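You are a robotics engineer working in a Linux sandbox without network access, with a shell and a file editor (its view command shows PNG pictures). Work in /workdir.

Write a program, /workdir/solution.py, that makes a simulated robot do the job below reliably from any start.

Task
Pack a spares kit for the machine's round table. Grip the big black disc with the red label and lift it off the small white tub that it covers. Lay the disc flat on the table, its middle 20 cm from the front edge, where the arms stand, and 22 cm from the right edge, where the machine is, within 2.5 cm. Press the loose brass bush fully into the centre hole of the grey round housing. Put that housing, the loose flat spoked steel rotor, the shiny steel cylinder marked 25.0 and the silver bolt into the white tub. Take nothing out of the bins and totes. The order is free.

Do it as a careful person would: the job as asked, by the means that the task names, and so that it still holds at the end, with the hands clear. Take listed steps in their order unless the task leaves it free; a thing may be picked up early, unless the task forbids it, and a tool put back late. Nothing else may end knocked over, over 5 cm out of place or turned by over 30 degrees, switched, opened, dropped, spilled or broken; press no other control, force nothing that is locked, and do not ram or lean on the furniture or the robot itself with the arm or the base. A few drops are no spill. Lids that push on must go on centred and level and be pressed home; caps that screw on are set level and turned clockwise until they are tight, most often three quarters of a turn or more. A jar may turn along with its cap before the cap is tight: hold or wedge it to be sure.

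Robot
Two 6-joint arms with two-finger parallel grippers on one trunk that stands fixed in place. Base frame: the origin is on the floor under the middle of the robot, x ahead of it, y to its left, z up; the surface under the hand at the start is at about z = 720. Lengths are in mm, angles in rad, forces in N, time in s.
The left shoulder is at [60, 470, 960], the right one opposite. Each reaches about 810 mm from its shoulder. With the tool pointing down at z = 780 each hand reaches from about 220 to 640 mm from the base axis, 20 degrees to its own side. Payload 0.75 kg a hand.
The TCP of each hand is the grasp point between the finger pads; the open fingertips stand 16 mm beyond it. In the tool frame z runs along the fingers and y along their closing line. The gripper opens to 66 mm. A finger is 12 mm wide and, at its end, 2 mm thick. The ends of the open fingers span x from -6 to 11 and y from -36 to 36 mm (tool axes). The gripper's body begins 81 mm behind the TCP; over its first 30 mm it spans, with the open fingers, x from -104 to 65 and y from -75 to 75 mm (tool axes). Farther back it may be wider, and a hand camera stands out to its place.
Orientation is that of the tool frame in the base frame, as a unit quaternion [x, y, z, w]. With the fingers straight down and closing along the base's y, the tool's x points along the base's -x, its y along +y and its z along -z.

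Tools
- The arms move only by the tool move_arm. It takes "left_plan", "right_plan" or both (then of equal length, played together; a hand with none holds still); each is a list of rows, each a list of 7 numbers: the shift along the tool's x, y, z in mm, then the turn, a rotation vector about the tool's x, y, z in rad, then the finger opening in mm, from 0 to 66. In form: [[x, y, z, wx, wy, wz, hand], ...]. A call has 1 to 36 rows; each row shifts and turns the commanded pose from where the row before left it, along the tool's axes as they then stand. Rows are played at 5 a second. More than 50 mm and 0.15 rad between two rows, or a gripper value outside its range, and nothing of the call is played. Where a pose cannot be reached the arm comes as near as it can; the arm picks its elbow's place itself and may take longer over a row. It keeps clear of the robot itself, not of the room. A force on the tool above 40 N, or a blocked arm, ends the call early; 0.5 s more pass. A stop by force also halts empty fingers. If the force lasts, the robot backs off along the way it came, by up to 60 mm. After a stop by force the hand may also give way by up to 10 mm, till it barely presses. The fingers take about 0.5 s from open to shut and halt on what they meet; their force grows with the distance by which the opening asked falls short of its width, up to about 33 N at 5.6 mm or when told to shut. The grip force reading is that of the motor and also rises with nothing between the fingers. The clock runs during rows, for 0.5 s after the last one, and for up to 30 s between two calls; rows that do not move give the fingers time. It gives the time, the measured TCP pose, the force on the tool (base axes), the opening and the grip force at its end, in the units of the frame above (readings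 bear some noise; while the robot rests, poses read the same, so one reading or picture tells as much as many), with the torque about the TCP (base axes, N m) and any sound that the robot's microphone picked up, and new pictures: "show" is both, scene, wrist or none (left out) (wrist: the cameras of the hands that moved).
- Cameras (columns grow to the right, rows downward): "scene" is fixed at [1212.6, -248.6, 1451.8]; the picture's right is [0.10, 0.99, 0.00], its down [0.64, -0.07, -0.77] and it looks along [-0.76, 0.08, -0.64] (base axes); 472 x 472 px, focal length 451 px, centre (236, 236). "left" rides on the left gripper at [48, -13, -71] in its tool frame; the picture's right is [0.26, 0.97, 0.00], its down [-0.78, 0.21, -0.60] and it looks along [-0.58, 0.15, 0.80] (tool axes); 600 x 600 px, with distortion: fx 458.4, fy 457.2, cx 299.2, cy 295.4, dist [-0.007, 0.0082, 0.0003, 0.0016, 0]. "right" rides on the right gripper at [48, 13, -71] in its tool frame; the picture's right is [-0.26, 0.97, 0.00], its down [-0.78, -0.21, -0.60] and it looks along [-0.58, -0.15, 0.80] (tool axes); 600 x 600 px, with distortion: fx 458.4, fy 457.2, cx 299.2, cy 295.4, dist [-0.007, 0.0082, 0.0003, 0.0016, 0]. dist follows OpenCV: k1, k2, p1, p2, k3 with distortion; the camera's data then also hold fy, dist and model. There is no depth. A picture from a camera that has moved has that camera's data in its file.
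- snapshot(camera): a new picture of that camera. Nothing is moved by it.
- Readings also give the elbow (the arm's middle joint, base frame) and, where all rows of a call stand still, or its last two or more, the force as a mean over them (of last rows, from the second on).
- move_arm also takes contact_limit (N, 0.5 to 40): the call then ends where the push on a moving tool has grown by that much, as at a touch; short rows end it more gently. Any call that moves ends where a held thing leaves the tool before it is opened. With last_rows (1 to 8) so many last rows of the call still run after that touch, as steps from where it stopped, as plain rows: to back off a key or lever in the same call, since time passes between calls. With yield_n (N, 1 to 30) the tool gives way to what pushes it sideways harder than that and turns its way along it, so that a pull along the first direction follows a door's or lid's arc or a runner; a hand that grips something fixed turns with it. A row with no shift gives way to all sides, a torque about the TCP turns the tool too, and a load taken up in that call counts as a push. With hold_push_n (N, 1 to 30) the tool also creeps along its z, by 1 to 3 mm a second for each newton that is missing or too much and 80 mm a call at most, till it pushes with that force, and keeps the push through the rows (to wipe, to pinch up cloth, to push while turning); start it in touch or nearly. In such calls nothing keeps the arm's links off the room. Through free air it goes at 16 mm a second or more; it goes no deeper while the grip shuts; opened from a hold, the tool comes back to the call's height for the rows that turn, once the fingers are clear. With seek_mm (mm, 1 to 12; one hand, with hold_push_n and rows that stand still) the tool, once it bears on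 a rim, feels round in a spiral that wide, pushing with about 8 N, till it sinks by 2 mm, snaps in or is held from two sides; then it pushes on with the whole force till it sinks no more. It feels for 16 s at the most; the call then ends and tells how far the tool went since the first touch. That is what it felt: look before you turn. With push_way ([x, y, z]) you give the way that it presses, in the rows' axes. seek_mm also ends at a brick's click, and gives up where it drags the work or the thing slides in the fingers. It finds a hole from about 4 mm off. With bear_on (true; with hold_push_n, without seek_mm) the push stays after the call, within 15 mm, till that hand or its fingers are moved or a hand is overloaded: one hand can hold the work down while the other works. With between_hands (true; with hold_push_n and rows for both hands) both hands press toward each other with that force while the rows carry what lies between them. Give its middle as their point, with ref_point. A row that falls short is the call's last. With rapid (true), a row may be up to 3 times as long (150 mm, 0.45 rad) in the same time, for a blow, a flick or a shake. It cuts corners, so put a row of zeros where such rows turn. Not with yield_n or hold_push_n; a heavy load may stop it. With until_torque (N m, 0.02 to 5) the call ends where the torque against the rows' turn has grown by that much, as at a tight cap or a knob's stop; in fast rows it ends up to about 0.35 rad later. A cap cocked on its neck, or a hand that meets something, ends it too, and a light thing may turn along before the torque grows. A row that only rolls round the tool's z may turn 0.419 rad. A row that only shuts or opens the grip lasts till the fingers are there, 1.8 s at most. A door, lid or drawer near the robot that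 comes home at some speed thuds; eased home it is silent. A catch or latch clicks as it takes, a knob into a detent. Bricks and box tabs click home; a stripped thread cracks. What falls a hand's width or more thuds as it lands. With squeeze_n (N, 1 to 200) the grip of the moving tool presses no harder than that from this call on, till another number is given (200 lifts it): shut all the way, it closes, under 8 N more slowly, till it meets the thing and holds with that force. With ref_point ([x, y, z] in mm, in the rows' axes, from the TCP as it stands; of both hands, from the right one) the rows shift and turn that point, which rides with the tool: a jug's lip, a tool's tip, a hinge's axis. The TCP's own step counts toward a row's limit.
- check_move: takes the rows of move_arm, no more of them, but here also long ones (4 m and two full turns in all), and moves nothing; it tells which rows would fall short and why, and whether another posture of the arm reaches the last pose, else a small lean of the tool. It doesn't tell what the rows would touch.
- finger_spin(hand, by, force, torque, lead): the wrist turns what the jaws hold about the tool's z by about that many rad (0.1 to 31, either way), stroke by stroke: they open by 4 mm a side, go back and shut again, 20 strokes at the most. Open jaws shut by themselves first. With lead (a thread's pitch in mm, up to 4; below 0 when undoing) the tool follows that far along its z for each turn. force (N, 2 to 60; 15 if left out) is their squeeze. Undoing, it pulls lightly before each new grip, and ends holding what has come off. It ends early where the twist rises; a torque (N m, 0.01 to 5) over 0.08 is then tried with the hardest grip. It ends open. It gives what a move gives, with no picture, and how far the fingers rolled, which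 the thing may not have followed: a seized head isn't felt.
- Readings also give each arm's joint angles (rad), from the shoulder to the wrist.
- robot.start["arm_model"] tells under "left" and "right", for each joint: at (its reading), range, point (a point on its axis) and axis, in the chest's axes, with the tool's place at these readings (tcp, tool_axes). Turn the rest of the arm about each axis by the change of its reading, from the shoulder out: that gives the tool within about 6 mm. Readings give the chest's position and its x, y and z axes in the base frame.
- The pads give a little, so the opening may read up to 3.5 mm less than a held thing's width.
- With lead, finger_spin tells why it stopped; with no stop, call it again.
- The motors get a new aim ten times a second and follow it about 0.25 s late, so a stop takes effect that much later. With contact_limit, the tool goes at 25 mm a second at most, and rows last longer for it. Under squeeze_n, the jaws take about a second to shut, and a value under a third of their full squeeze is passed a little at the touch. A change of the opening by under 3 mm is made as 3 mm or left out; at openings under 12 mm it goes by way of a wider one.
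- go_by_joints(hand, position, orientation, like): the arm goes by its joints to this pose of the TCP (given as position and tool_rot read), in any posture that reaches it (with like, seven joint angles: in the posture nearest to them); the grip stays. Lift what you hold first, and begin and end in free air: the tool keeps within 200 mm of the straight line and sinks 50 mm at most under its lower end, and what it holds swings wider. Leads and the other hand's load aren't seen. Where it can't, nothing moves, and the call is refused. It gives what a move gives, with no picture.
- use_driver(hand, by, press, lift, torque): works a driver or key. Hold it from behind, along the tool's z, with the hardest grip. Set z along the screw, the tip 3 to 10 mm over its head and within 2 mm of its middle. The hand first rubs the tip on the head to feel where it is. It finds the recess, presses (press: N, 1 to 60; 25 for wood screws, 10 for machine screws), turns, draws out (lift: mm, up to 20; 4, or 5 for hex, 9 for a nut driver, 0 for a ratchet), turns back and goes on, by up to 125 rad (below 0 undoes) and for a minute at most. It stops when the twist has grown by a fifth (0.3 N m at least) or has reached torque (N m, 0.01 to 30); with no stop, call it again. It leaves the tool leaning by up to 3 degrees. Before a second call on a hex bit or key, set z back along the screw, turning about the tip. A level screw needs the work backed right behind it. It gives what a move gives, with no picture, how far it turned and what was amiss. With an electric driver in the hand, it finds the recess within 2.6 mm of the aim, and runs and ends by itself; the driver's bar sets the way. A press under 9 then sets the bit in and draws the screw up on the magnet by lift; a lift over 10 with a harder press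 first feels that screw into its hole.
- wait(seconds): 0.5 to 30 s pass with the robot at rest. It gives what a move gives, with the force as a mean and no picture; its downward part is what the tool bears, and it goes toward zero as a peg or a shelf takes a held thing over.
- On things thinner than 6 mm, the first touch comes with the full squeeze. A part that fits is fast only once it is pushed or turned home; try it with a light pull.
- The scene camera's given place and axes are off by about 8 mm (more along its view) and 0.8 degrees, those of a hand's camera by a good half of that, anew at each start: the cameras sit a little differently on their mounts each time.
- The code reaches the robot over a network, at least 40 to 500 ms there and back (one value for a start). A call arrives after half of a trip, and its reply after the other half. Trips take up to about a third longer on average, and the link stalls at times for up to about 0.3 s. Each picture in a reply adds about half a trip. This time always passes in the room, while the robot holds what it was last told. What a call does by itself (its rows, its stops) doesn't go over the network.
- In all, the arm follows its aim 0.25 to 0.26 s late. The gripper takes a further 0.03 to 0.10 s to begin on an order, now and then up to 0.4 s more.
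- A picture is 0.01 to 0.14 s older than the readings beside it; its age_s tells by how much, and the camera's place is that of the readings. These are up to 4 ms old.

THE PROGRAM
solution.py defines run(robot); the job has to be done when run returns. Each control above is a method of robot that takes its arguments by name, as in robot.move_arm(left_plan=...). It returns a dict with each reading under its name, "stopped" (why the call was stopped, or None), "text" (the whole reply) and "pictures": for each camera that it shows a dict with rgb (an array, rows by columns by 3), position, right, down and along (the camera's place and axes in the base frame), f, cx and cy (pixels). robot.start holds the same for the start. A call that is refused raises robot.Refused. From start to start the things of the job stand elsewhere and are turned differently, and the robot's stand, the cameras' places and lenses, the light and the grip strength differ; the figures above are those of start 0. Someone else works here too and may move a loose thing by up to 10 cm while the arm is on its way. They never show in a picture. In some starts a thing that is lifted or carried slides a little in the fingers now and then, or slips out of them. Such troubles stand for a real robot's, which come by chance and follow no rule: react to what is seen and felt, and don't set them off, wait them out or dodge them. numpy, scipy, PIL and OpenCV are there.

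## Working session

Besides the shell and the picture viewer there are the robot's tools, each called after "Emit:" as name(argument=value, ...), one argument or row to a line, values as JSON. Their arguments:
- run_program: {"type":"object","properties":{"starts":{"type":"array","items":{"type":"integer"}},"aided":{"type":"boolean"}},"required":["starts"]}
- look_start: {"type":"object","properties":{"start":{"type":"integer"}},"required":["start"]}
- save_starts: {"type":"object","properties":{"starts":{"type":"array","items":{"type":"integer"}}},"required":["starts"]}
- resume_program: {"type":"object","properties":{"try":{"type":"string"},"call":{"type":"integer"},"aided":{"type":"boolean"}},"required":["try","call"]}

Start 0 reads:
t: 0.0
left_position: [347.6, 68.5, 986.8]
left_tool_rot: [0.001, 1.0, 0.006, -0.003]
left_contact_force: [0.7, -0.8, 1.7]
left_wrist_torque: [0.07, 0.06, 0.01]
left_finger_gap: 65.9
left_gripper_force: 0.1
left_joint angles: [0.949, 0.503, 0.0, 1.094, 0.0, 1.559, 0.948]
left_elbow: [174.0, 310.1, 1194.1]
right_position: [360.2, -262.6, 994.2]
right_tool_rot: [0.0, 1.0, -0.004, -0.004]
right_contact_force: [-0.3, -0.2, -0.3]
right_wrist_torque: [0.06, -0.03, -0.01]
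right_finger_gap: 65.9
right_gripper_force: 0.1
right_joint angles: [0.606, 0.049, 0.0, 1.733, 0.0, 1.372, 0.604]
right_elbow: [121.0, -427.8, 1257.1]
chest position: [0.1, -0.1, 960.2]
chest axes: [[1.0, -0.0002, 0.0], [0.0002, 1.0, 0.0], [0.0, 0.0, 1.0]]
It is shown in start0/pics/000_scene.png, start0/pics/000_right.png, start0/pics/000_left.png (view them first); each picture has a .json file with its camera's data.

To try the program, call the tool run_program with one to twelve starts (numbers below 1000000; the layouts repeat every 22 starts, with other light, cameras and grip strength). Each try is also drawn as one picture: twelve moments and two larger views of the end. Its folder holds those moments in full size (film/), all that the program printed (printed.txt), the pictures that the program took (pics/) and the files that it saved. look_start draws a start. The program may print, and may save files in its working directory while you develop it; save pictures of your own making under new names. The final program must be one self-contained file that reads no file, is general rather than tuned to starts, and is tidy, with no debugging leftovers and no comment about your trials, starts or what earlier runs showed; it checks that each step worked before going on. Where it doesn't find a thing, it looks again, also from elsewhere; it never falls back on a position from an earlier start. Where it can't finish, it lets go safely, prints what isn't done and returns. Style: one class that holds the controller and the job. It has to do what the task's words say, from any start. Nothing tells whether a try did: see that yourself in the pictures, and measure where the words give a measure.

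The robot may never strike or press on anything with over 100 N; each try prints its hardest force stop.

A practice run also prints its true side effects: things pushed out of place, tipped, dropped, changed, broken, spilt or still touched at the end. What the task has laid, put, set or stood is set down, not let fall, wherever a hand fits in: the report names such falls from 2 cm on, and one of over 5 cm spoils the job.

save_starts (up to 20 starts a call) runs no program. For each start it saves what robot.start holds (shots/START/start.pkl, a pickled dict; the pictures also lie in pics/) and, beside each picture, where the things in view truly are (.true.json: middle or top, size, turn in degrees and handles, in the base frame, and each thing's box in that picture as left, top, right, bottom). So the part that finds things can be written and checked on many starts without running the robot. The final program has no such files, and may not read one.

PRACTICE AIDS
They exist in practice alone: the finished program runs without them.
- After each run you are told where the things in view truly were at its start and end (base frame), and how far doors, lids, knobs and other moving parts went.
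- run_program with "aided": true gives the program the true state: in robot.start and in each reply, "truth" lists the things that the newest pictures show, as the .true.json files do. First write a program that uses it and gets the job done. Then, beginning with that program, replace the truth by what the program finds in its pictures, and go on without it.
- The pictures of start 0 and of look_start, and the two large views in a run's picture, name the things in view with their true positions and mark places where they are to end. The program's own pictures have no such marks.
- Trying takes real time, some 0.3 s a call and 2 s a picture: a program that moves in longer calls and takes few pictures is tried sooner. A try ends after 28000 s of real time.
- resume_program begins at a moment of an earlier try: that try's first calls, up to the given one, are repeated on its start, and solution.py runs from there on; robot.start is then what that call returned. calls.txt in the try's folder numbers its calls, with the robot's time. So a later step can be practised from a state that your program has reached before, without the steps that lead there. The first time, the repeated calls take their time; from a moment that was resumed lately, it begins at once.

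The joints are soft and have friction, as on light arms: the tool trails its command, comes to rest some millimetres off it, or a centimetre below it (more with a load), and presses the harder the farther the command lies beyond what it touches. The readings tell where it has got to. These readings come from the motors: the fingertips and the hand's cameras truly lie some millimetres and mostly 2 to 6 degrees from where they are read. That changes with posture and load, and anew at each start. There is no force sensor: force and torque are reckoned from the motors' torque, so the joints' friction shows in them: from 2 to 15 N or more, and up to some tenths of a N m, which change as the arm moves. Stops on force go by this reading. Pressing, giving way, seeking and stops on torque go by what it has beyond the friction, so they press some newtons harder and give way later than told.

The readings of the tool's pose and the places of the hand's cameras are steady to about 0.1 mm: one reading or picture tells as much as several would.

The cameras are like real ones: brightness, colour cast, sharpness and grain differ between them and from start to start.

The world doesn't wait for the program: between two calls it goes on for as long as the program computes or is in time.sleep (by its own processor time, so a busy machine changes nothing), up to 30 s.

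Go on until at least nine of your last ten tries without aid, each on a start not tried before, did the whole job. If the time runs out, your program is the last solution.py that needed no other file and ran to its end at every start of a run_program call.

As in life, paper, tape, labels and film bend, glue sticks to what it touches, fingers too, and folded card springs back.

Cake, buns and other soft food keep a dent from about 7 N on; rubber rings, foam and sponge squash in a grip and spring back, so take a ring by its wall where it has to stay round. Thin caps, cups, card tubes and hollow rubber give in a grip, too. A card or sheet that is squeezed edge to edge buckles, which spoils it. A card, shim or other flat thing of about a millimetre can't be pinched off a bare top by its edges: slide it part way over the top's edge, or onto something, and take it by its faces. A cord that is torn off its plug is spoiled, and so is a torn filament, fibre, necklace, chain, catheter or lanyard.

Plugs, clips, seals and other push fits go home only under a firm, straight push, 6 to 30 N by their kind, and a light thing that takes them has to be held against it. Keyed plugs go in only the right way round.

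```bash
cd /workdir; ls -laR . | head -50; cat start0/pics/*.json; nproc; free -g; python3 -V; pip list 2>/dev/null
```

```text
.:
total 16
drwxr-xr-x  4 agent agent 4096 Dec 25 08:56 .
drwxr-xr-x 22 root  root  4096 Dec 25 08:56 ..
drwxr-xr-x  2 agent agent 4096 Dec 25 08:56 pics
drwxr-xr-x  3 agent agent 4096 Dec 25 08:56 start0

./pics:
total 8
drwxr-xr-x 2 agent agent 4096 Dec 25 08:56 .
drwxr-xr-x 4 agent agent 4096 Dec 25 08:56 ..

./start0:
total 12
drwxr-xr-x 3 agent agent 4096 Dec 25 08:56 .
drwxr-xr-x 4 agent agent 4096 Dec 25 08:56 ..
drwxr-xr-x 2 agent agent 4096 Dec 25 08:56 pics

./start0/pics:
total 1204
drwxr-xr-x 2 agent agent   4096 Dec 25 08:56 .
drwxr-xr-x 3 agent agent   4096 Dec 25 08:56 ..
-rw-r--r-- 1 agent agent    270 Jan  1  1970 000_left.json
-rw-r--r-- 1 agent agent 427289 Jan  1  1970 000_left.png
-rw-r--r-- 1 agent agent    274 Jan  1  1970 000_right.json
-rw-r--r-- 1 agent agent 479622 Jan  1  1970 000_right.png
-rw-r--r-- 1 agent agent    197 Jan  1  1970 000_scene.json
-rw-r--r-- 1 agent agent 295662 Jan  1  1970 000_scene.png
{"position": [301.2, 55.4, 1057.8], "right": [-0.2543, 0.967, 0.0139], "down": [0.781, 0.1969, 0.5927], "along": [0.5704, 0.1615, -0.8053], "f": 458.4, "cx": 299.2, "cy": 295.4, "fy": 457.2, "dist": [-0.007, 0.0082, 0.0003, 0.0016, 0], "model": "radial", "age_s": 0.031}{"position": [312.5, -248.7, 1065.3], "right": [0.2556, 0.9667, -0.009], "down": [0.7813, -0.2011, 0.591], "along": [0.5695, -0.1581, -0.8067], "f": 458.4, "cx": 299.2, "cy": 295.4, "fy": 457.2, "dist": [-0.007, 0.0082, 0.0003, 0.0016, 0], "model": "radial", "age_s": 0.042}{"position": [1212.6, -248.6, 1451.8], "right": [0.1038, 0.9946, 0.0], "down": [0.6379, -0.0666, -0.7672], "along": [-0.7631, 0.0796, -0.6414], "f": 450.8, "cx": 236.0, "cy": 236.0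, "age_s": 0.033}2
               total        used        free      shared  buff/cache   available
Mem:               3           0           3           0           0           3
Swap:              0           0           0
Python 3.13.15
```

View /workdir/start0/pics/000_scene.png

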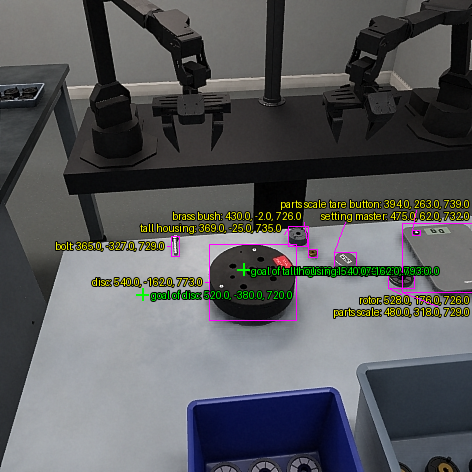

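View /workdir/start0/pics/000_right.png

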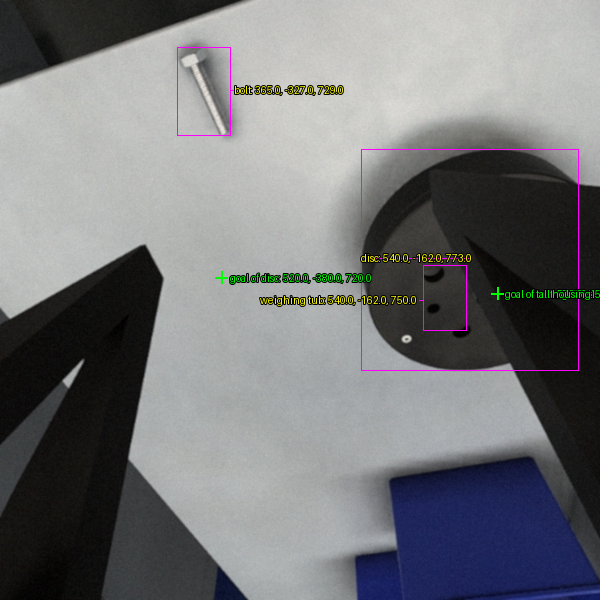

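View /workdir/start0/pics/000_left.png

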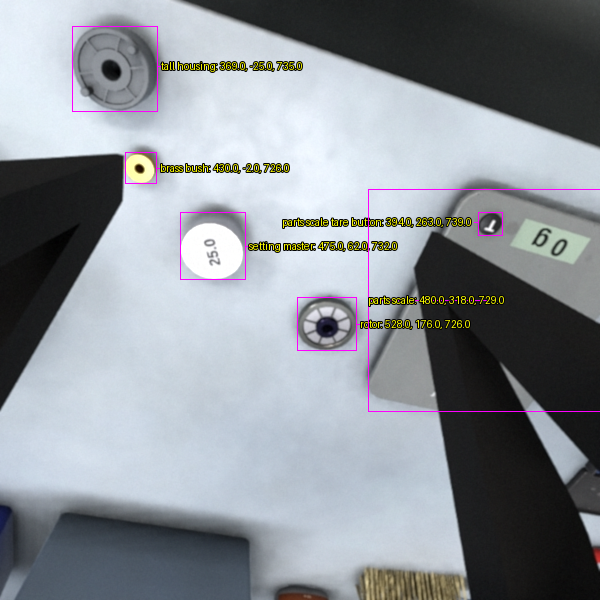

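Emit:
save_starts(
  starts=[0,1,2,3,4,5,6,7,8,9,10,11,12,13,14,15,16,17,18,19],
)

```text
shots/0: start.pkl, pics/000_scene.true.json, pics/000_right.true.json, pics/000_left.true.json
shots/1: start.pkl, pics/000_scene.true.json, pics/000_right.true.json, pics/000_left.true.json
shots/2: start.pkl, pics/000_scene.true.json, pics/000_right.true.json, pics/000_left.true.json
shots/3: start.pkl, pics/000_scene.true.json, pics/000_right.true.json, pics/000_left.true.json
shots/4: start.pkl, pics/000_scene.true.json, pics/000_right.true.json, pics/000_left.true.json
shots/5: start.pkl, pics/000_scene.true.json, pics/000_right.true.json, pics/000_left.true.json
shots/6: start.pkl, pics/000_scene.true.json, pics/000_right.true.json, pics/000_left.true.json
shots/7: start.pkl, pics/000_scene.true.json, pics/000_right.true.json, pics/000_left.true.json
shots/8: start.pkl, pics/000_scene.true.json, pics/000_right.true.json, pics/000_left.true.json
shots/9: start.pkl, pics/000_scene.true.json, pics/000_right.true.json, pics/000_left.true.json
shots/10: start.pkl, pics/000_scene.true.json, pics/000_right.true.json, pics/000_left.true.json
shots/11: start.pkl, pics/000_scene.true.json, pics/000_right.true.json, pics/000_left.true.json
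shots/12: start.pkl, pics/000_scene.true.json, pics/000_right.true.json, pics/000_left.true.json
shots/13: start.pkl, pics/000_scene.true.json, pics/000_right.true.json, pics/000_left.true.json
shots/14: start.pkl, pics/000_scene.true.json, pics/000_right.true.json, pics/000_left.true.json
shots/15: start.pkl, pics/000_scene.true.json, pics/000_right.true.json, pics/000_left.true.json
shots/16: start.pkl, pics/000_scene.true.json, pics/000_right.true.json, pics/000_left.true.json
shots/17: start.pkl, pics/000_scene.true.json, pics/000_right.true.json, pics/000_left.true.json
shots/18: start.pkl, pics/000_scene.true.json, pics/000_right.true.json, pics/000_left.true.json
shots/19: start.pkl, pics/000_scene.true.json, pics/000_right.true.json, pics/000_left.true.json
```

```bash
cd /workdir; ls -R shots | head -40; python3 -c "
import numpy, scipy, cv2, PIL
print(numpy.__version__, scipy.__version__, cv2.__version__, PIL.__version__)
"; python3 -c "import matplotlib; print(matplotlib.__version__)"; python3 -c "import sklearn"; python3 -c "import torch"; which gcc g++ cc
```

```text
shots:
0
1
10
11
12
13
14
15
16
17
18
19
2
3
4
5
6
7
8
9

shots/0:
pics
start.pkl

shots/0/pics:
000_left.json
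000_left.png
000_left.true.json
000_right.json
000_right.png
000_right.true.json
000_scene.json
000_scene.png
000_scene.true.json

shots/1:
pics
start.pkl
2.3.5 1.16.1 4.12.0 12.3.0Traceback (most recent call last):
  File "<string>", line 1, in <module>
    import matplotlib; print(matplotlib.__version__)
    ^^^^^^^^^^^^^^^^^
ModuleNotFoundError: No module named 'matplotlib'
Traceback (most recent call last):
  File "<string>", line 1, in <module>
    import sklearn
ModuleNotFoundError: No module named 'sklearn'
Traceback (most recent call last):
  File "<string>", line 1, in <module>
    import torch
ModuleNotFoundError: No module named 'torch'
which: no gcc in (/usr/local/sbin:/usr/local/bin:/usr/sbin:/usr/bin:/sbin:/bin)
which: no g++ in (/usr/local/sbin:/usr/local/bin:/usr/sbin:/usr/bin:/sbin:/bin)
which: no cc in (/usr/local/sbin:/usr/local/bin:/usr/sbin:/usr/bin:/sbin:/bin)
```

```bash
cd /workdir; cat shots/0/pics/*.true.json; python3 -c "
import pickle
s=pickle.load(open('shots/0/start.pkl','rb'))
for k,v in s.items():
    if k=='pictures':
        for c,p in v.items(): print(c,{a:(b if a!='rgb' else b.shape) for a,b in p.items()})
    else: print(k,':',v)
"
```

```text
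{"time_s": 0.0, "things": [{"name": "disc", "centre": [540.0, -162.0, 773.0], "size": [180.0, 180.0, 56.0], "yaw": -90.0, "tilt": 0, "foot_top_z": [745.0, 801.0], "handles": [[540.0, -162.0, 796.0]]}, {"name": "tall housing", "centre": [369.0, -25.0, 735.0], "size": [48.0, 48.0, 30.0], "yaw": -38.0, "tilt": 0, "foot_top_z": [720.0, 750.0], "box": [72, 26, 157, 111]}, {"name": "rotor", "centre": [528.0, 176.0, 726.0], "size": [54.0, 54.0, 12.0], "yaw": -58.0, "tilt": 0, "foot_top_z": [720.0, 732.0], "box": [297, 297, 356, 350]}, {"name": "weighing tub", "centre": [540.0, -162.0, 750.0], "size": [110.0, 110.0, 60.0], "yaw": -90.0, "tilt": 0, "foot_top_z": [720.0, 780.0]}, {"name": "setting master", "centre": [475.0, 62.0, 732.0], "size": [48.0, 48.0, 25.0], "yaw": -155.0, "tilt": 0, "foot_top_z": [720.0, 745.0], "box": [180, 212, 245, 279]}, {"name": "bolt", "centre": [365.0, -327.0, 729.0], "size": [58.0, 20.0, 17.0], "yaw": 2.0, "tilt": 0, "foot_top_z": [720.0, 737.0]}, {"name": "brass bush", "centre": [430.0, -2.0, 726.0], "size": [21.0, 21.0, 13.0], "yaw": -90.0, "tilt": 0, "foot_top_z": [720.0, 733.0], "box": [125, 152, 156, 183]}, {"name": "parts scale tare button", "centre": [394.0, 263.0, 739.0], "handles": [[394.0, 263.0, 741.0]], "moves": "slides", "axis": [0.0, 0.0, -1.0], "now": -0.0, "shut_open": [0.0, 2.0], "box": [478, 212, 502, 235]}, {"name": "parts scale", "centre": [480.0, 318.0, 729.0], "size": [170.0, 220.0, 18.0], "yaw": -90.0, "tilt": 0, "foot_top_z": [720.0, 738.0], "box": [368, 189, 606, 411]}]}{"time_s": 0.0, "things": [{"name": "disc", "centre": [540.0, -162.0, 773.0], "size": [180.0, 180.0, 56.0], "yaw": -90.0, "tilt": 0, "foot_top_z": [745.0, 801.0], "handles": [[540.0, -162.0, 796.0]], "box": [361, 149, 578, 370]}, {"name": "tall housing", "centre":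 [369.0, -25.0, 735.0], "size": [48.0, 48.0, 30.0], "yaw": -38.0, "tilt": 0, "foot_top_z": [720.0, 750.0]}, {"name": "rotor", "centre": [528.0, 176.0, 726.0], "size": [54.0, 54.0, 12.0], "yaw": -58.0, "tilt": 0, "foot_top_z": [720.0, 732.0]}, {"name": "weighing tub", "centre": [540.0, -162.0, 750.0], "size": [110.0, 110.0, 60.0], "yaw": -90.0, "tilt": 0, "foot_top_z": [720.0, 780.0], "box": [423, 265, 466, 330]}, {"name": "setting master", "centre": [475.0, 62.0, 732.0], "size": [48.0, 48.0, 25.0], "yaw": -155.0, "tilt": 0, "foot_top_z": [720.0, 745.0]}, {"name": "bolt", "centre": [365.0, -327.0, 729.0], "size": [58.0, 20.0, 17.0], "yaw": 2.0, "tilt": 0, "foot_top_z": [720.0, 737.0], "box": [177, 47, 230, 135]}, {"name": "brass bush", "centre": [430.0, -2.0, 726.0], "size": [21.0, 21.0, 13.0], "yaw": -90.0, "tilt": 0, "foot_top_z": [720.0, 733.0]}, {"name": "parts scale tare button", "centre": [394.0, 263.0, 739.0], "handles": [[394.0, 263.0, 741.0]], "moves": "slides", "axis": [0.0, 0.0, -1.0], "now": -0.0, "shut_open": [0.0, 2.0]}, {"name": "parts scale", "centre": [480.0, 318.0, 729.0], "size": [170.0, 220.0, 18.0], "yaw": -90.0, "tilt": 0, "foot_top_z": [720.0, 738.0]}]}{"time_s": 0.0, "things": [{"name": "disc", "centre": [540.0, -162.0, 773.0], "size": [180.0, 180.0, 56.0], "yaw": -90.0, "tilt": 0, "foot_top_z": [745.0, 801.0], "handles": [[540.0, -162.0, 796.0]], "box": [209, 244, 296, 320]}, {"name": "tall housing", "centre": [369.0, -25.0, 735.0], "size": [48.0, 48.0, 30.0], "yaw": -38.0, "tilt": 0, "foot_top_z": [720.0, 750.0], "box": [288, 226, 308, 246]}, {"name": "rotor", "centre": [528.0, 176.0, 726.0], "size": [54.0, 54.0, 12.0], "yaw": -58.0, "tilt": 0, "foot_top_z": [720.0, 732.0], "box": [388, 268, 414, 288]}, {"name": "weighing tub", "centre": [540.0,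 -162.0, 750.0], "size": [110.0, 110.0, 60.0], "yaw": -90.0, "tilt": 0, "foot_top_z": [720.0, 780.0]}, {"name": "setting master", "centre": [475.0, 62.0, 732.0], "size": [48.0, 48.0, 25.0], "yaw": -155.0, "tilt": 0, "foot_top_z": [720.0, 745.0], "box": [334, 252, 356, 274]}, {"name": "bolt", "centre": [365.0, -327.0, 729.0], "size": [58.0, 20.0, 17.0], "yaw": 2.0, "tilt": 0, "foot_top_z": [720.0, 737.0], "box": [171, 236, 179, 256]}, {"name": "brass bush", "centre": [430.0, -2.0, 726.0], "size": [21.0, 21.0, 13.0], "yaw": -90.0, "tilt": 0, "foot_top_z": [720.0, 733.0], "box": [308, 249, 317, 257]}, {"name": "parts scale tare button", "centre": [394.0, 263.0, 739.0], "handles": [[394.0, 263.0, 741.0]], "moves": "slides", "axis": [0.0, 0.0, -1.0], "now": -0.0, "shut_open": [0.0, 2.0], "box": [412, 230, 420, 235]}, {"name": "parts scale", "centre": [480.0, 318.0, 729.0], "size": [170.0, 220.0, 18.0], "yaw": -90.0, "tilt": 0, "foot_top_z": [720.0, 738.0], "box": [402, 223, 472, 292]}]}stopped : None
text : t: 0.0
left_position: [347.6, 68.5, 986.8]
left_tool_rot: [0.001, 1.0, 0.006, -0.003]
left_contact_force: [0.7, -0.8, 1.7]
left_wrist_torque: [0.07, 0.06, 0.01]
left_finger_gap: 65.9
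left_gripper_force: 0.1
left_joint angles: [0.949, 0.503, 0.0, 1.094, 0.0, 1.559, 0.948]
left_elbow: [174.0, 310.1, 1194.1]
right_position: [360.2, -262.6, 994.2]
right_tool_rot: [0.0, 1.0, -0.004, -0.004]
right_contact_force: [-0.3, -0.2, -0.3]
right_wrist_torque: [0.06, -0.03, -0.01]
right_finger_gap: 65.9
right_gripper_force: 0.1
right_joint angles: [0.606, 0.049, 0.0, 1.733, 0.0, 1.372, 0.604]
right_elbow: [121.0, -427.8, 1257.1]
chest position: [0.1, -0.1, 960.2]
chest axes: [[1.0, -0.0002, 0.0], [0.0002, 1.0, 0.0], [0.0, 0.0, 1.0]]
t : 0.0
left_position : [347.6, 68.5, 986.8]
left_tool_rot : [0.001, 1.0, 0.006, -0.003]
left_contact_force : [0.7, -0.8, 1.7]
left_wrist_torque : [0.07, 0.06, 0.01]
left_finger_gap : 65.9
left_gripper_force : 0.1
left_joint angles : [0.949, 0.503, 0.0, 1.094, 0.0, 1.559, 0.948]
left_elbow : [174.0, 310.1, 1194.1]
right_position : [360.2, -262.6, 994.2]
right_tool_rot : [0.0, 1.0, -0.004, -0.004]
right_contact_force : [-0.3, -0.2, -0.3]
right_wrist_torque : [0.06, -0.03, -0.01]
right_finger_gap : 65.9
right_gripper_force : 0.1
right_joint angles : [0.606, 0.049, 0.0, 1.733, 0.0, 1.372, 0.604]
right_elbow : [121.0, -427.8, 1257.1]
chest position : [0.1, -0.1, 960.2]
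chest axes : [[1.0, -0.0002, 0.0], [0.0002, 1.0, 0.0], [0.0, 0.0, 1.0]]
scene {'position': array([1212.6, -248.6, 1451.8]), 'right': array([0.1038, 0.9946, 0.    ]), 'down': array([ 0.6379, -0.0666, -0.7672]), 'along': array([-0.7631,  0.0796, -0.6414]), 'f': 450.8, 'cx': 236.0, 'cy': 236.0, 'age_s': 0.033, 'rgb': (472, 472, 3)}
right {'position': array([ 312.5, -248.7, 1065.3]), 'right': array([ 0.2556,  0.9667, -0.009 ]), 'down': array([ 0.7813, -0.2011,  0.591 ]), 'along': array([ 0.5695, -0.1581, -0.8067]), 'f': 458.4, 'cx': 299.2, 'cy': 295.4, 'fy': 457.2, 'dist': array([-0.007 ,  0.0082,  0.0003,  0.0016,  0.    ]), 'model': 'radial', 'age_s': 0.042, 'rgb': (600, 600, 3)}
left {'position': array([ 301.2,   55.4, 1057.8]), 'right': array([-0.2543,  0.967 ,  0.0139]), 'down': array([0.781 , 0.1969, 0.5927]), 'along': array([ 0.5704,  0.1615, -0.8053]), 'f': 458.4, 'cx': 299.2, 'cy': 295.4, 'fy': 457.2, 'dist': array([-0.007 ,  0.0082,  0.0003,  0.0016,  0.    ]), 'model': 'radial', 'age_s': 0.031, 'rgb': (600, 600, 3)}
arm_model : {'left': {'at': [0.94963, 0.50213, 0.0, 1.09485, -0.00052, 1.55928, 0.94789], 'range': [[-3.05433, 3.05433], [-1.81514, 1.22173], [0.0, 0.0], [0.03491, 3.10669], [-3.05433, 3.05433], [-1.8326, 2.19911], [-3.05433, 3.05433]], 'point': [[60.0, 470.0, -48.1], [60.0, 470.0, 0.0], [60.0, 470.0, 0.0], [174.4, 310.1, 234.3], [290.7, 147.5, 229.1], [348.9, 66.2, 226.4], [348.1, 67.5, 121.7]], 'axis': [[0.0, 0.0, -1.0], [0.8132, 0.5819, 0.0], [0.0, 0.0, 0.0], [0.8132, 0.5819, 0.0], [-0.5817, 0.813, 0.0262], [0.8132, 0.5819, 0.0005], [0.0081, -0.0122, 0.9999]], 'slides': [False, False, False, False, False, False, False], 'tcp': [347.4, 68.7, 26.7], 'tool_axes': [[-1.0, 0.001, 0.0074], [0.0011, 0.9999, 0.0122], [-0.0074, 0.0122, -0.9999]]}, 'right': {'at':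 [0.60476, 0.04869, 0.0, 1.73241, -0.00035, 1.37218, 0.60336], 'range': [[-3.05433, 3.05433], [-1.81514, 1.22173], [0.0, 0.0], [0.03491, 3.10669], [-3.05433, 3.05433], [-1.8326, 2.19911], [-3.05433, 3.05433]], 'point': [[60.0, -470.0, -48.0], [60.0, -470.0, 0.0], [60.0, -470.0, 0.0], [120.9, -427.9, 296.8], [281.8, -316.7, 255.0], [362.3, -261.1, 234.2], [361.3, -261.8, 129.4]], 'axis': [[0.0, 0.0, 1.0], [-0.5686, 0.8226, 0.0], [0.0, 0.0, 0.0], [-0.5686, 0.8226, 0.0], [0.8045, 0.5561, -0.2087], [-0.5687, 0.8226, -0.0003], [-0.0094, -0.0069, -0.9999]], 'slides': [False, False, False, False, False, False, False], 'tcp': [360.5, -262.4, 34.4], 'tool_axes': [[-1.0, -0.0008, 0.0086], [-0.0008, 1.0, -0.0069], [-0.0086, -0.0069, -0.9999]]}}
```

Emit:
save_starts(
  starts=[20,21,22,23,24,25,26,27,28,29,30,31,32,33,34,35,36,37,38,39],
)

```text
shots/20: start.pkl, pics/000_scene.true.json, pics/000_right.true.json, pics/000_left.true.json
shots/21: start.pkl, pics/000_scene.true.json, pics/000_right.true.json, pics/000_left.true.json
shots/22: start.pkl, pics/000_scene.true.json, pics/000_right.true.json, pics/000_left.true.json
shots/23: start.pkl, pics/000_scene.true.json, pics/000_right.true.json, pics/000_left.true.json
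shots/24: start.pkl, pics/000_scene.true.json, pics/000_right.true.json, pics/000_left.true.json
shots/25: start.pkl, pics/000_scene.true.json, pics/000_right.true.json, pics/000_left.true.json
shots/26: start.pkl, pics/000_scene.true.json, pics/000_right.true.json, pics/000_left.true.json
shots/27: start.pkl, pics/000_scene.true.json, pics/000_right.true.json, pics/000_left.true.json
shots/28: start.pkl, pics/000_scene.true.json, pics/000_right.true.json, pics/000_left.true.json
shots/29: start.pkl, pics/000_scene.true.json, pics/000_right.true.json, pics/000_left.true.json
shots/30: start.pkl, pics/000_scene.true.json, pics/000_right.true.json, pics/000_left.true.json
shots/31: start.pkl, pics/000_scene.true.json, pics/000_right.true.json, pics/000_left.true.json
shots/32: start.pkl, pics/000_scene.true.json, pics/000_right.true.json, pics/000_left.true.json
shots/33: start.pkl, pics/000_scene.true.json, pics/000_right.true.json, pics/000_left.true.json
shots/34: start.pkl, pics/000_scene.true.json, pics/000_right.true.json, pics/000_left.true.json
shots/35: start.pkl, pics/000_scene.true.json, pics/000_right.true.json, pics/000_left.true.json
shots/36: start.pkl, pics/000_scene.true.json, pics/000_right.true.json, pics/000_left.true.json
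shots/37: start.pkl, pics/000_scene.true.json, pics/000_right.true.json, pics/000_left.true.json
shots/38: start.pkl, pics/000_scene.true.json, pics/000_right.true.json, pics/000_left.true.json
shots/39: start.pkl, pics/000_scene.true.json, pics/000_right.true.json, pics/000_left.true.json
```

```bash
cd /workdir; mkdir -p tmp; cat > tmp/layouts.py <<'E'
import json,pickle,numpy as np
for s in range(0,40):
    T={}
    for c in ['scene','left','right']:
        for t in json.load(open(f'shots/{s}/pics/000_{c}.true.json'))['things']:
            T[t['name']]=t
    st=pickle.load(open(f'shots/{s}/start.pkl','rb'))
    print(s,' | '.join(f"{n.split()[-1]} {int(t['centre'][0])},{int(t['centre'][1])},{int(t['centre'][2])} {int(t.get('yaw',0))}" for n,t in T.items() if 'button' not in n and 'tub' not in n))
    if s<24: print('     ',st['left_position'],st['right_position'],st['chest position'],st['chest axes'][0],st['pictures']['scene']['position'],st['pictures']['scene']['f'], set(tuple(t.get('size',[])) for t in T.values()) if s<3 else '')
E
python3 tmp/layouts.py
python3 - <<'E'
from PIL import Image
for k,cam in enumerate(['scene']):
    for b in range(2):
        W=Image.new('RGB',(472*4,472*3))
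        for i in range(12):
            W.paste(Image.open(f'/workdir/shots/{b*12+i}/pics/000_{cam}.png'),(472*(i%4),472*(i//4)))
        W.save(f'/workdir/tmp/m_{cam}{b}.png')
E
```

```text
0 disc 540,-162,773 -90 | housing 369,-25,735 -38 | rotor 528,176,726 -58 | master 475,62,732 -155 | bolt 365,-327,729 2 | bush 430,-2,726 -90 | scale 480,318,729 -90
      [347.6, 68.5, 986.8] [360.2, -262.6, 994.2] [0.1, -0.1, 960.2] [1.0, -0.0002, 0.0] [1212.6 -248.6 1451.8] 450.8 {(110.0, 110.0, 60.0), (48.0, 48.0, 30.0), (58.0, 20.0, 17.0), (170.0, 220.0, 18.0), (54.0, 54.0, 12.0), (48.0, 48.0, 25.0), (180.0, 180.0, 56.0), (), (21.0, 21.0, 13.0)}Traceback (most recent call last):
  File "/workdir/tmp/layouts.py", line 8, in <module>
    print(s,' | '.join(f"{n.split()[-1]} {int(t['centre'][0])},{int(t['centre'][1])},{int(t['centre'][2])} {int(t.get('yaw',0))}" for n,t in T.items() if 'button' not in n and 'tub' not in n))
            ~~~~~~~~~~^^^^^^^^^^^^^^^^^^^^^^^^^^^^^^^^^^^^^^^^^^^^^^^^^^^^^^^^^^^^^^^^^^^^^^^^^^^^^^^^^^^^^^^^^^^^^^^^^^^^^^^^^^^^^^^^^^^^^^^^^^^^^^^^^^^^^^^^^^^^^^^^^^^^^^^^^^^^^^^^^^^^^^^^^
  File "/workdir/tmp/layouts.py", line 8, in <genexpr>
    print(s,' | '.join(f"{n.split()[-1]} {int(t['centre'][0])},{int(t['centre'][1])},{int(t['centre'][2])} {int(t.get('yaw',0))}" for n,t in T.items() if 'button' not in n and 'tub' not in n))
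                                              ~^^^^^^^^^^
KeyError: 'centre'
```

View /workdir/tmp/m_scene0.png

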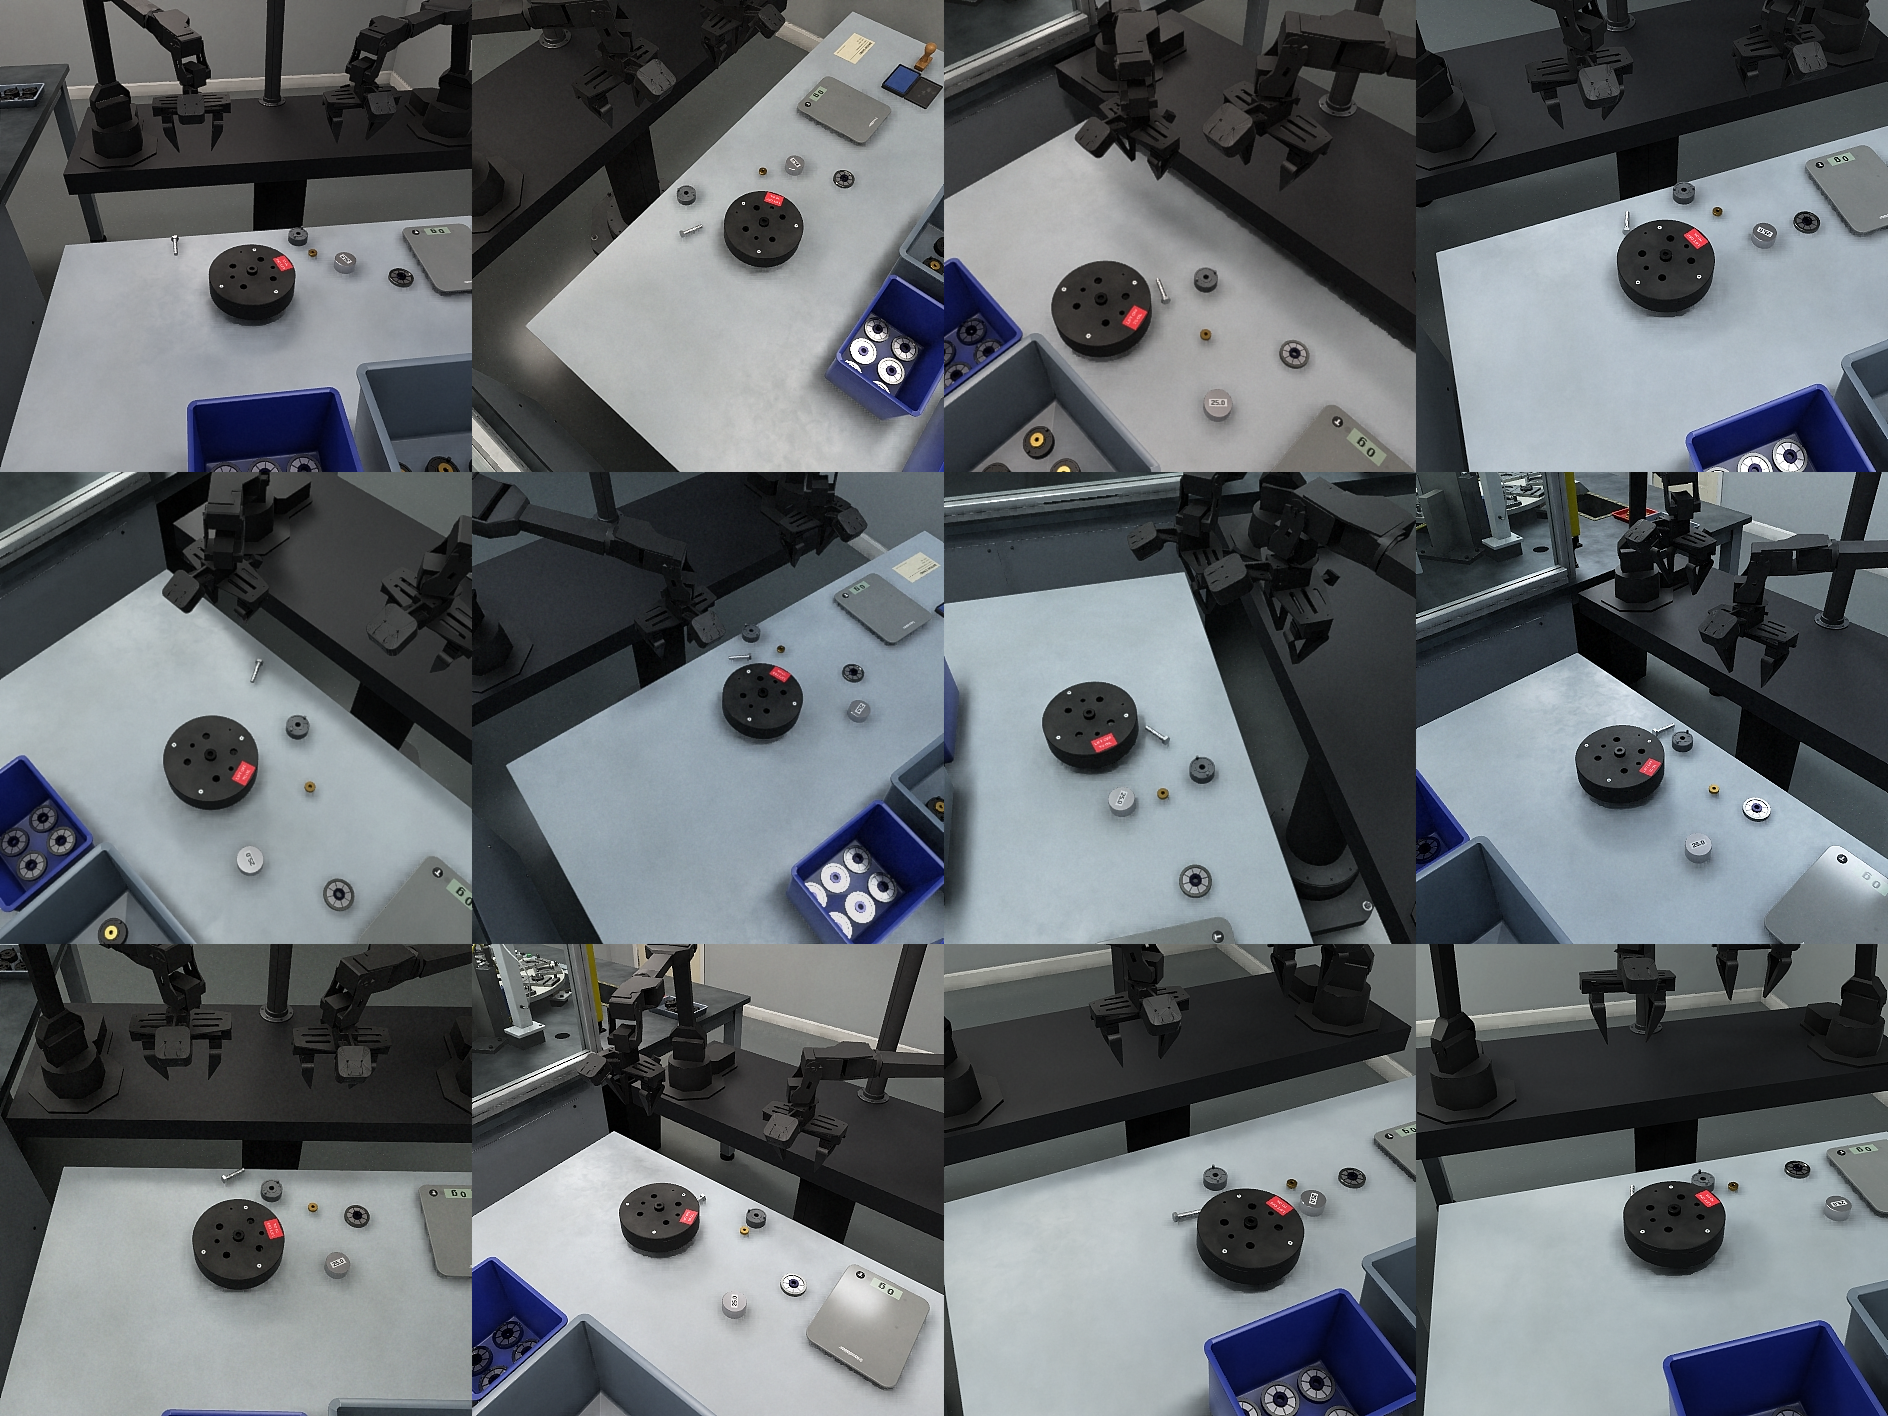

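```bash
cd /workdir; cat > tmp/layouts.py <<'E'
import json,pickle,numpy as np
names=set()
for s in range(0,40):
    T={}
    for c in ['scene','left','right']:
        for t in json.load(open(f'shots/{s}/pics/000_{c}.true.json'))['things']:
            T[t['name']]=t
            names.add((t['name'],tuple(t.get('size',[]))))
    st=pickle.load(open(f'shots/{s}/start.pkl','rb'))
    print(s,' | '.join(f"{n.split()[-1]} {int(T[n]['centre'][0])},{int(T[n]['centre'][1])} {int(T[n].get('yaw',0))}" for n in ['disc','tall housing','rotor','setting master','bolt','brass bush','parts scale'] if n in T and 'centre' in T[n]), T['disc']['foot_top_z'])
    if s<24: print('     ',st['left_position'],st['right_position'],st['chest position'],st['chest axes'][0],st['pictures']['scene']['position'],st['pictures']['scene']['f'])
for n in sorted(names): print(n)
E
python3 tmp/layouts.py; cat shots/1/pics/000_scene.true.json
```

```text
0 disc 540,-162 -90 | housing 369,-25 -38 | rotor 528,176 -58 | master 475,62 -155 | bolt 365,-327 2 | bush 430,-2 -90 | scale 480,318 -90 [745.0, 801.0]
      [347.6, 68.5, 986.8] [360.2, -262.6, 994.2] [0.1, -0.1, 960.2] [1.0, -0.0002, 0.0] [1212.6 -248.6 1451.8] 450.8
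1 disc 592,-100 -90 | housing 377,-123 -162 | rotor 657,174 -120 | master 536,125 164 | bolt 451,-191 65 | bush 482,60 -90 [745.0, 801.0]
      [344.4, 81.9, 1008.8] [349.0, -230.5, 1090.5] [0.0, 0.2, 960.3] [1.0, -0.0002, 0.0] [ 831.2 -582.7 1670.7] 451.0
2 disc 522,0 -90 | housing 324,77 -18 | rotor 718,-150 -40 | master 495,266 134 | bolt 402,32 -117 | bush 412,160 -90 [745.0, 801.0]
      [315.7, 161.3, 1084.8] [347.0, -67.7, 964.5] [-0.0, 0.1, 960.1] [1.0, 0.0, 0.0] [ 761.1  445.1 1577.5] 503.7
3 disc 490,-139 -90 | housing 308,-26 72 | rotor 468,184 73 | master 473,81 -142 | bolt 339,-165 160 | bush 380,21 -90 | scale 430,341 -90 [745.0, 801.0]
      [335.7, 111.2, 991.0] [351.7, -226.6, 1039.7] [-0.1, -0.2, 960.0] [1.0, -0.0002, 0.0] [1009.3 -352.4 1594.3] 534.7
4 disc 521,-100 -90 | housing 331,-46 0 | rotor 524,228 -132 | master 595,80 -111 | bolt 290,-208 26 | bush 411,60 -90 [745.0, 801.0]
      [274.7, 93.1, 1066.6] [368.6, -197.2, 1000.8] [-0.0, 0.0, 960.0] [1.0, -0.0002, 0.0] [ 770.   252.9 1679.9] 512.4
5 disc 490,-10 -90 | housing 294,121 -174 | rotor 541,247 75 | master 631,170 -74 | bolt 337,51 -125 | bush 380,150 -90 | scale 430,470 -90 [745.0, 801.0]
      [374.0, 186.4, 1005.1] [385.4, -161.2, 965.5] [0.2, -0.1, 960.1] [1.0, -0.0002, 0.0] [ 906.9 -465.  1630.5] 467.5
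6 disc 559,-50 -90 | housing 368,76 104 | rotor 426,279 -140 | master 524,113 61 | bolt 436,-28 -54 | bush 449,110 -90 [745.0, 801.0]
      [268.1, 110.0, 1072.2] [336.5, -109.2, 994.3] [0.1, 0.1, 959.9] [1.0, 0.0, 0.0] [ 518.8  596.5 1560.8] 530.3
7 disc 490,-44 -90 | housing 327,-25 12 | rotor 355,205 -132 | master 507,190 157 | bolt 325,-86 169 | bush 380,116 -90 | scale 430,436 -90 [745.0, 801.0]
      [331.4, 124.7, 1002.7] [273.7, -95.0, 1071.8] [0.1, -0.1, 960.2] [1.0, -0.0002, 0.0] [ 904.2  514.4 1473.6] 493.4
8 disc 440,-90 -90 | housing 289,-19 138 | rotor 348,164 98 | master 469,108 115 | bolt 244,-104 123 | bush 330,70 -90 [745.0, 801.0]
      [281.4, 69.6, 1048.3] [301.8, -185.5, 1085.5] [0.1, -0.2, 960.0] [1.0, 0.0, 0.0] [ 929.8  -83.7 1660.7] 501.9
9 disc 490,-209 -90 | housing 331,-49 -86 | rotor 441,114 17 | master 560,47 -146 | bolt 373,-202 -17 | bush 380,-49 -90 | scale 430,271 -90 [745.0, 801.0]
      [351.4, 38.7, 964.6] [444.4, -293.8, 1006.7] [0.1, 0.0, 960.1] [1.0, -0.0002, 0.0] [ 998.2  313.5 1487.3] 446.1
10 disc 558,-50 -90 | housing 377,-24 167 | rotor 477,234 170 | master 512,115 -44 | bolt 441,-112 85 | bush 448,110 -90 [745.0, 801.0]
      [316.1, 161.0, 1069.4] [323.8, -144.3, 1008.3] [0.1, -0.1, 960.0] [1.0, -0.0002, 0.0] [1073.7 -408.2 1478.6] 548.6
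11 disc 490,-127 -90 | housing 355,-24 -179 | rotor 357,189 91 | master 500,200 -89 | bolt 350,-171 166 | bush 380,33 -90 [745.0, 801.0]
      [280.7, 74.7, 1088.0] [311.4, -167.4, 1052.5] [0.0, -0.1, 960.0] [1.0, -0.0002, 0.0] [1156.4 -345.6 1423.4] 534.7
12 disc 497,0 -90 | housing 341,95 -174 | rotor 394,282 105 | master 456,152 -1 | bolt 393,-125 36 | bush 387,160 -90 | scale 437,480 -90 [745.0, 801.0]
      [418.9, 249.4, 993.9] [265.7, -116.7, 1089.7] [-0.1, -0.1, 959.9] [1.0, -0.0002, 0.0] [1558.8 -590.  2079.2] 648.4
13 disc 540,-146 -90 | housing 491,-12 90 | rotor 583,143 -102 | master 547,62 171 | bolt 399,-317 -79 | bush 430,14 -90 | scale 480,334 -90 [745.0, 801.0]
      [342.8, 89.0, 998.2] [370.7, -289.5, 1076.6] [0.0, 0.1, 959.9] [1.0, 0.0, 0.0] [1361.7 -231.6 1826.2] 648.4
14 disc 494,0 -90 | housing 272,138 -44 | rotor 354,278 41 | master 483,218 -142 | bolt 273,0 126 | bush 384,160 -90 | scale 434,480 -90 [745.0, 801.0]
      [404.6, 301.8, 1044.2] [278.7, -79.3, 1073.9] [0.2, -0.0, 960.0] [1.0, 0.0, 0.0] [ 789.6 -523.5 1546.6] 485.4
15 disc 521,-50 -90 | housing 294,66 -10 | rotor 390,250 -50 | master 543,226 -140 | bolt 362,-172 -120 | bush 411,110 -90 | scale 461,430 -90 [745.0, 801.0]
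      [396.2, 133.3, 965.1] [374.8, -185.1, 1022.4] [-0.0, -0.1, 960.1] [1.0, -0.0002, 0.0] [ 959.5  -35.2 1616.1] 480.5
16 disc 478,-50 -90 | housing 348,28 3 | rotor 400,282 -13 | master 537,151 -132 | bolt 336,-190 -88 | bush 368,110 -90 | scale 418,430 -90 [745.0, 801.0]
      [320.8, 150.5, 1051.0] [313.3, -165.6, 1078.3] [-0.1, 0.0, 960.2] [1.0, -0.0002, 0.0] [ 962.6 -543.9 1581.7] 456.9
17 disc 521,0 -90 | housing 260,100 147 | rotor 402,344 144 | master 489,295 -71 | bolt 269,3 -136 | bush 411,160 -90 | scale 461,480 -90 [745.0, 801.0]
      [470.0, 314.8, 995.0] [338.6, -101.8, 998.4] [-0.1, 0.0, 960.0] [1.0, -0.0002, 0.0] [-152.1  389.8 1599.3] 434.3
18 disc 440,-74 -90 | housing 271,45 178 | rotor 277,163 -58 | master 606,95 27 | bolt 243,-250 -151 | bush 330,86 -90 | scale 380,406 -90 [745.0, 801.0]
      [342.1, 88.3, 1003.9] [375.6, -183.4, 995.2] [0.0, -0.0, 960.1] [1.0, -0.0002, 0.0] [ 987.5 -377.7 1531.1] 495.2
19 disc 536,0 -90 | housing 307,126 -161 | rotor 466,322 -1 | master 478,194 92 | bolt 403,-136 58 | bush 426,160 -90 [745.0, 801.0]
      [298.5, 191.6, 1084.2] [277.1, -85.7, 1079.6] [0.1, -0.0, 960.1] [1.0, -0.0002, 0.0] [1093.7 -467.8 1360.4] 518.7
20 disc 440,-15 -90 | housing 257,21 23 | rotor 277,267 -173 | master 530,232 -153 | bolt 245,-164 -26 | bush 330,145 -90 | scale 380,465 -90 [745.0, 801.0]
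      [359.6, 214.5, 1036.1] [276.0, -89.2, 1053.7] [0.0, 0.0, 960.0] [1.0, -0.0002, 0.0] [1021.9 -352.9 1521.3] 523.1
21 disc 617,-100 -90 | housing 437,17 41 | rotor 594,234 148 | master 594,46 -75 | bolt 557,-239 43 | bush 507,60 -90 [745.0, 801.0]
      [274.8, 94.1, 1058.9] [323.6, -143.4, 1013.2] [0.1, -0.1, 959.8] [1.0, 0.0, 0.0] [ 791.9  316.5 1634.8] 494.5
22 disc 540,-162 -90 | housing 369,-25 -38 | rotor 528,176 -58 | master 475,62 -155 | bolt 365,-327 2 | bush 430,-2 -90 | scale 480,318 -90 [745.0, 801.0]
      [353.1, 23.7, 963.4] [335.8, -250.0, 1092.8] [-0.1, 0.0, 960.1] [1.0, -0.0002, 0.0] [ 847.9  259.4 1679.4] 443.3
23 disc 592,-100 -90 | housing 377,-123 -162 | rotor 657,174 -120 | master 536,125 164 | bolt 451,-191 65 | bush 482,60 -90 [745.0, 801.0]
      [346.9, 70.3, 1001.8] [362.1, -209.2, 1013.0] [-0.0, -0.0, 959.9] [1.0, -0.0002, 0.0] [1466.1  199.9 1647.3] 594.1
24 disc 522,0 -90 | housing 324,77 -18 | rotor 718,-150 -40 | master 495,266 134 | bolt 402,32 -117 | bush 412,160 -90 | scale 462,480 -90 [745.0, 801.0]
25 disc 490,-139 -90 | housing 308,-26 72 | rotor 468,184 73 | master 473,81 -142 | bolt 339,-165 160 | bush 380,21 -90 | scale 430,341 -90 [745.0, 801.0]
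26 disc 521,-100 -90 | housing 331,-46 0 | rotor 524,228 -132 | master 595,80 -111 | bolt 290,-208 26 | bush 411,60 -90 | scale 461,380 -90 [745.0, 801.0]
27 disc 490,-10 -90 | housing 294,121 -174 | rotor 541,247 75 | master 631,170 -74 | bolt 337,51 -125 | bush 380,150 -90 | scale 430,470 -90 [745.0, 801.0]
28 disc 559,-50 -90 | housing 368,76 104 | rotor 426,279 -141 | master 524,113 61 | bolt 436,-28 -54 | bush 449,110 -90 | scale 499,430 -90 [745.0, 801.0]
29 disc 490,-44 -90 | housing 327,-25 12 | rotor 355,205 -132 | master 507,190 157 | bolt 325,-86 169 | bush 380,116 -90 | scale 430,436 -90 [745.0, 801.0]
30 disc 440,-90 -90 | housing 289,-19 138 | rotor 348,164 98 | master 469,108 115 | bolt 244,-104 123 | bush 330,70 -90 [745.0, 801.0]
31 disc 490,-209 -90 | housing 331,-49 -86 | rotor 441,114 18 | master 560,47 -146 | bolt 373,-202 -17 | bush 380,-49 -90 | scale 430,271 -90 [745.0, 801.0]
32 disc 558,-50 -90 | housing 377,-24 167 | rotor 477,234 170 | master 512,115 -44 | bolt 441,-112 85 | bush 448,110 -90 [745.0, 801.0]
33 disc 490,-127 -90 | housing 355,-24 -179 | rotor 357,189 91 | master 500,200 -89 | bolt 350,-171 166 | bush 380,33 -90 | scale 430,353 -90 [745.0, 801.0]
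34 disc 497,0 -90 | housing 341,95 -174 | rotor 394,282 105 | master 456,152 -1 | bolt 393,-125 36 | bush 387,160 -90 | scale 437,480 -90 [745.0, 801.0]
35 disc 540,-146 -90 | housing 491,-12 90 | rotor 583,143 -102 | master 547,62 171 | bolt 399,-317 -79 | bush 430,14 -90 [745.0, 801.0]
36 disc 494,0 -90 | housing 272,138 -44 | rotor 354,278 41 | master 483,218 -142 | bolt 273,0 126 | bush 384,160 -90 | scale 434,480 -90 [745.0, 801.0]
37 disc 521,-50 -90 | housing 294,66 -10 | rotor 390,250 -50 | master 543,226 -140 | bolt 362,-172 -120 | bush 411,110 -90 [745.0, 801.0]
38 disc 478,-50 -90 | housing 348,28 3 | rotor 400,282 -13 | master 537,151 -132 | bolt 336,-190 -88 | bush 368,110 -90 [745.0, 801.0]
39 disc 521,0 -90 | housing 260,100 147 | rotor 718,-150 -40 | master 489,295 -71 | bolt 269,3 -136 | bush 411,160 -90 [745.0, 801.0]
('bin', (200.0, 150.0, 160.0))
('bolt', (58.0, 20.0, 17.0))
('brass bush', (21.0, 21.0, 13.0))
('disc', (180.0, 180.0, 56.0))
('hand brush', (284.0, 36.0, 78.0))
('machine cleaner bottle', (99.0, 52.0, 225.0))
('machine cleaner bottle trigger', ())
('parts scale', (170.0, 220.0, 18.0))
('parts scale tare button', ())
('rotor', (54.0, 54.0, 12.0))
('setting master', (48.0, 48.0, 25.0))
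('stores table', (800.0, 360.0))
('tall housing', (48.0, 48.0, 30.0))
('tote', (260.0, 240.0, 190.0))
('weighing tub', (110.0, 110.0, 60.0))
{"time_s": 0.0, "things": [{"name": "disc", "centre": [592.0, -100.0, 773.0], "size": [180.0, 180.0, 56.0], "yaw": -90.0, "tilt": 0, "foot_top_z": [745.0, 801.0], "handles": [[592.0, -100.0, 796.0]], "box": [252, 191, 332, 268]}, {"name": "stores table", "top": [520.0, -150.0, 720.0], "size": [800.0, 360.0], "yaw": -90.0}, {"name": "tall housing", "centre": [377.0, -123.0, 735.0], "size": [48.0, 48.0, 30.0], "yaw": -162.0, "tilt": 0, "foot_top_z": [720.0, 750.0], "box": [205, 185, 224, 206]}, {"name": "rotor", "centre": [657.0, 174.0, 726.0], "size": [54.0, 54.0, 12.0], "yaw": -120.0, "tilt": 0, "foot_top_z": [720.0, 732.0], "box": [361, 170, 383, 189]}, {"name": "weighing tub", "centre": [592.0, -100.0, 750.0], "size": [110.0, 110.0, 60.0], "yaw": -90.0, "tilt": 0, "foot_top_z": [720.0, 780.0], "box": [271, 207, 313, 242]}, {"name": "setting master", "centre": [536.0, 125.0, 732.0], "size": [48.0, 48.0, 25.0], "yaw": 164.0, "tilt": 0, "foot_top_z": [720.0, 745.0], "box": [313, 155, 333, 176]}, {"name": "bolt", "centre": [451.0, -191.0, 729.0], "size": [58.0, 20.0, 17.0], "yaw": 65.0, "tilt": 0, "foot_top_z": [720.0, 737.0], "box": [207, 224, 231, 238]}, {"name": "brass bush", "centre": [482.0, 60.0, 726.0], "size": [21.0, 21.0, 13.0], "yaw": -90.0, "tilt": 0, "foot_top_z": [720.0, 733.0], "box": [287, 167, 295, 175]}, {"name": "parts scale tare button", "centre": [446.0, 325.0, 739.0], "handles": [[446.0, 325.0, 741.0]], "moves": "slides", "axis": [0.0, 0.0, -1.0], "now": -0.0, "shut_open": [0.0, 2.0]}]}
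```

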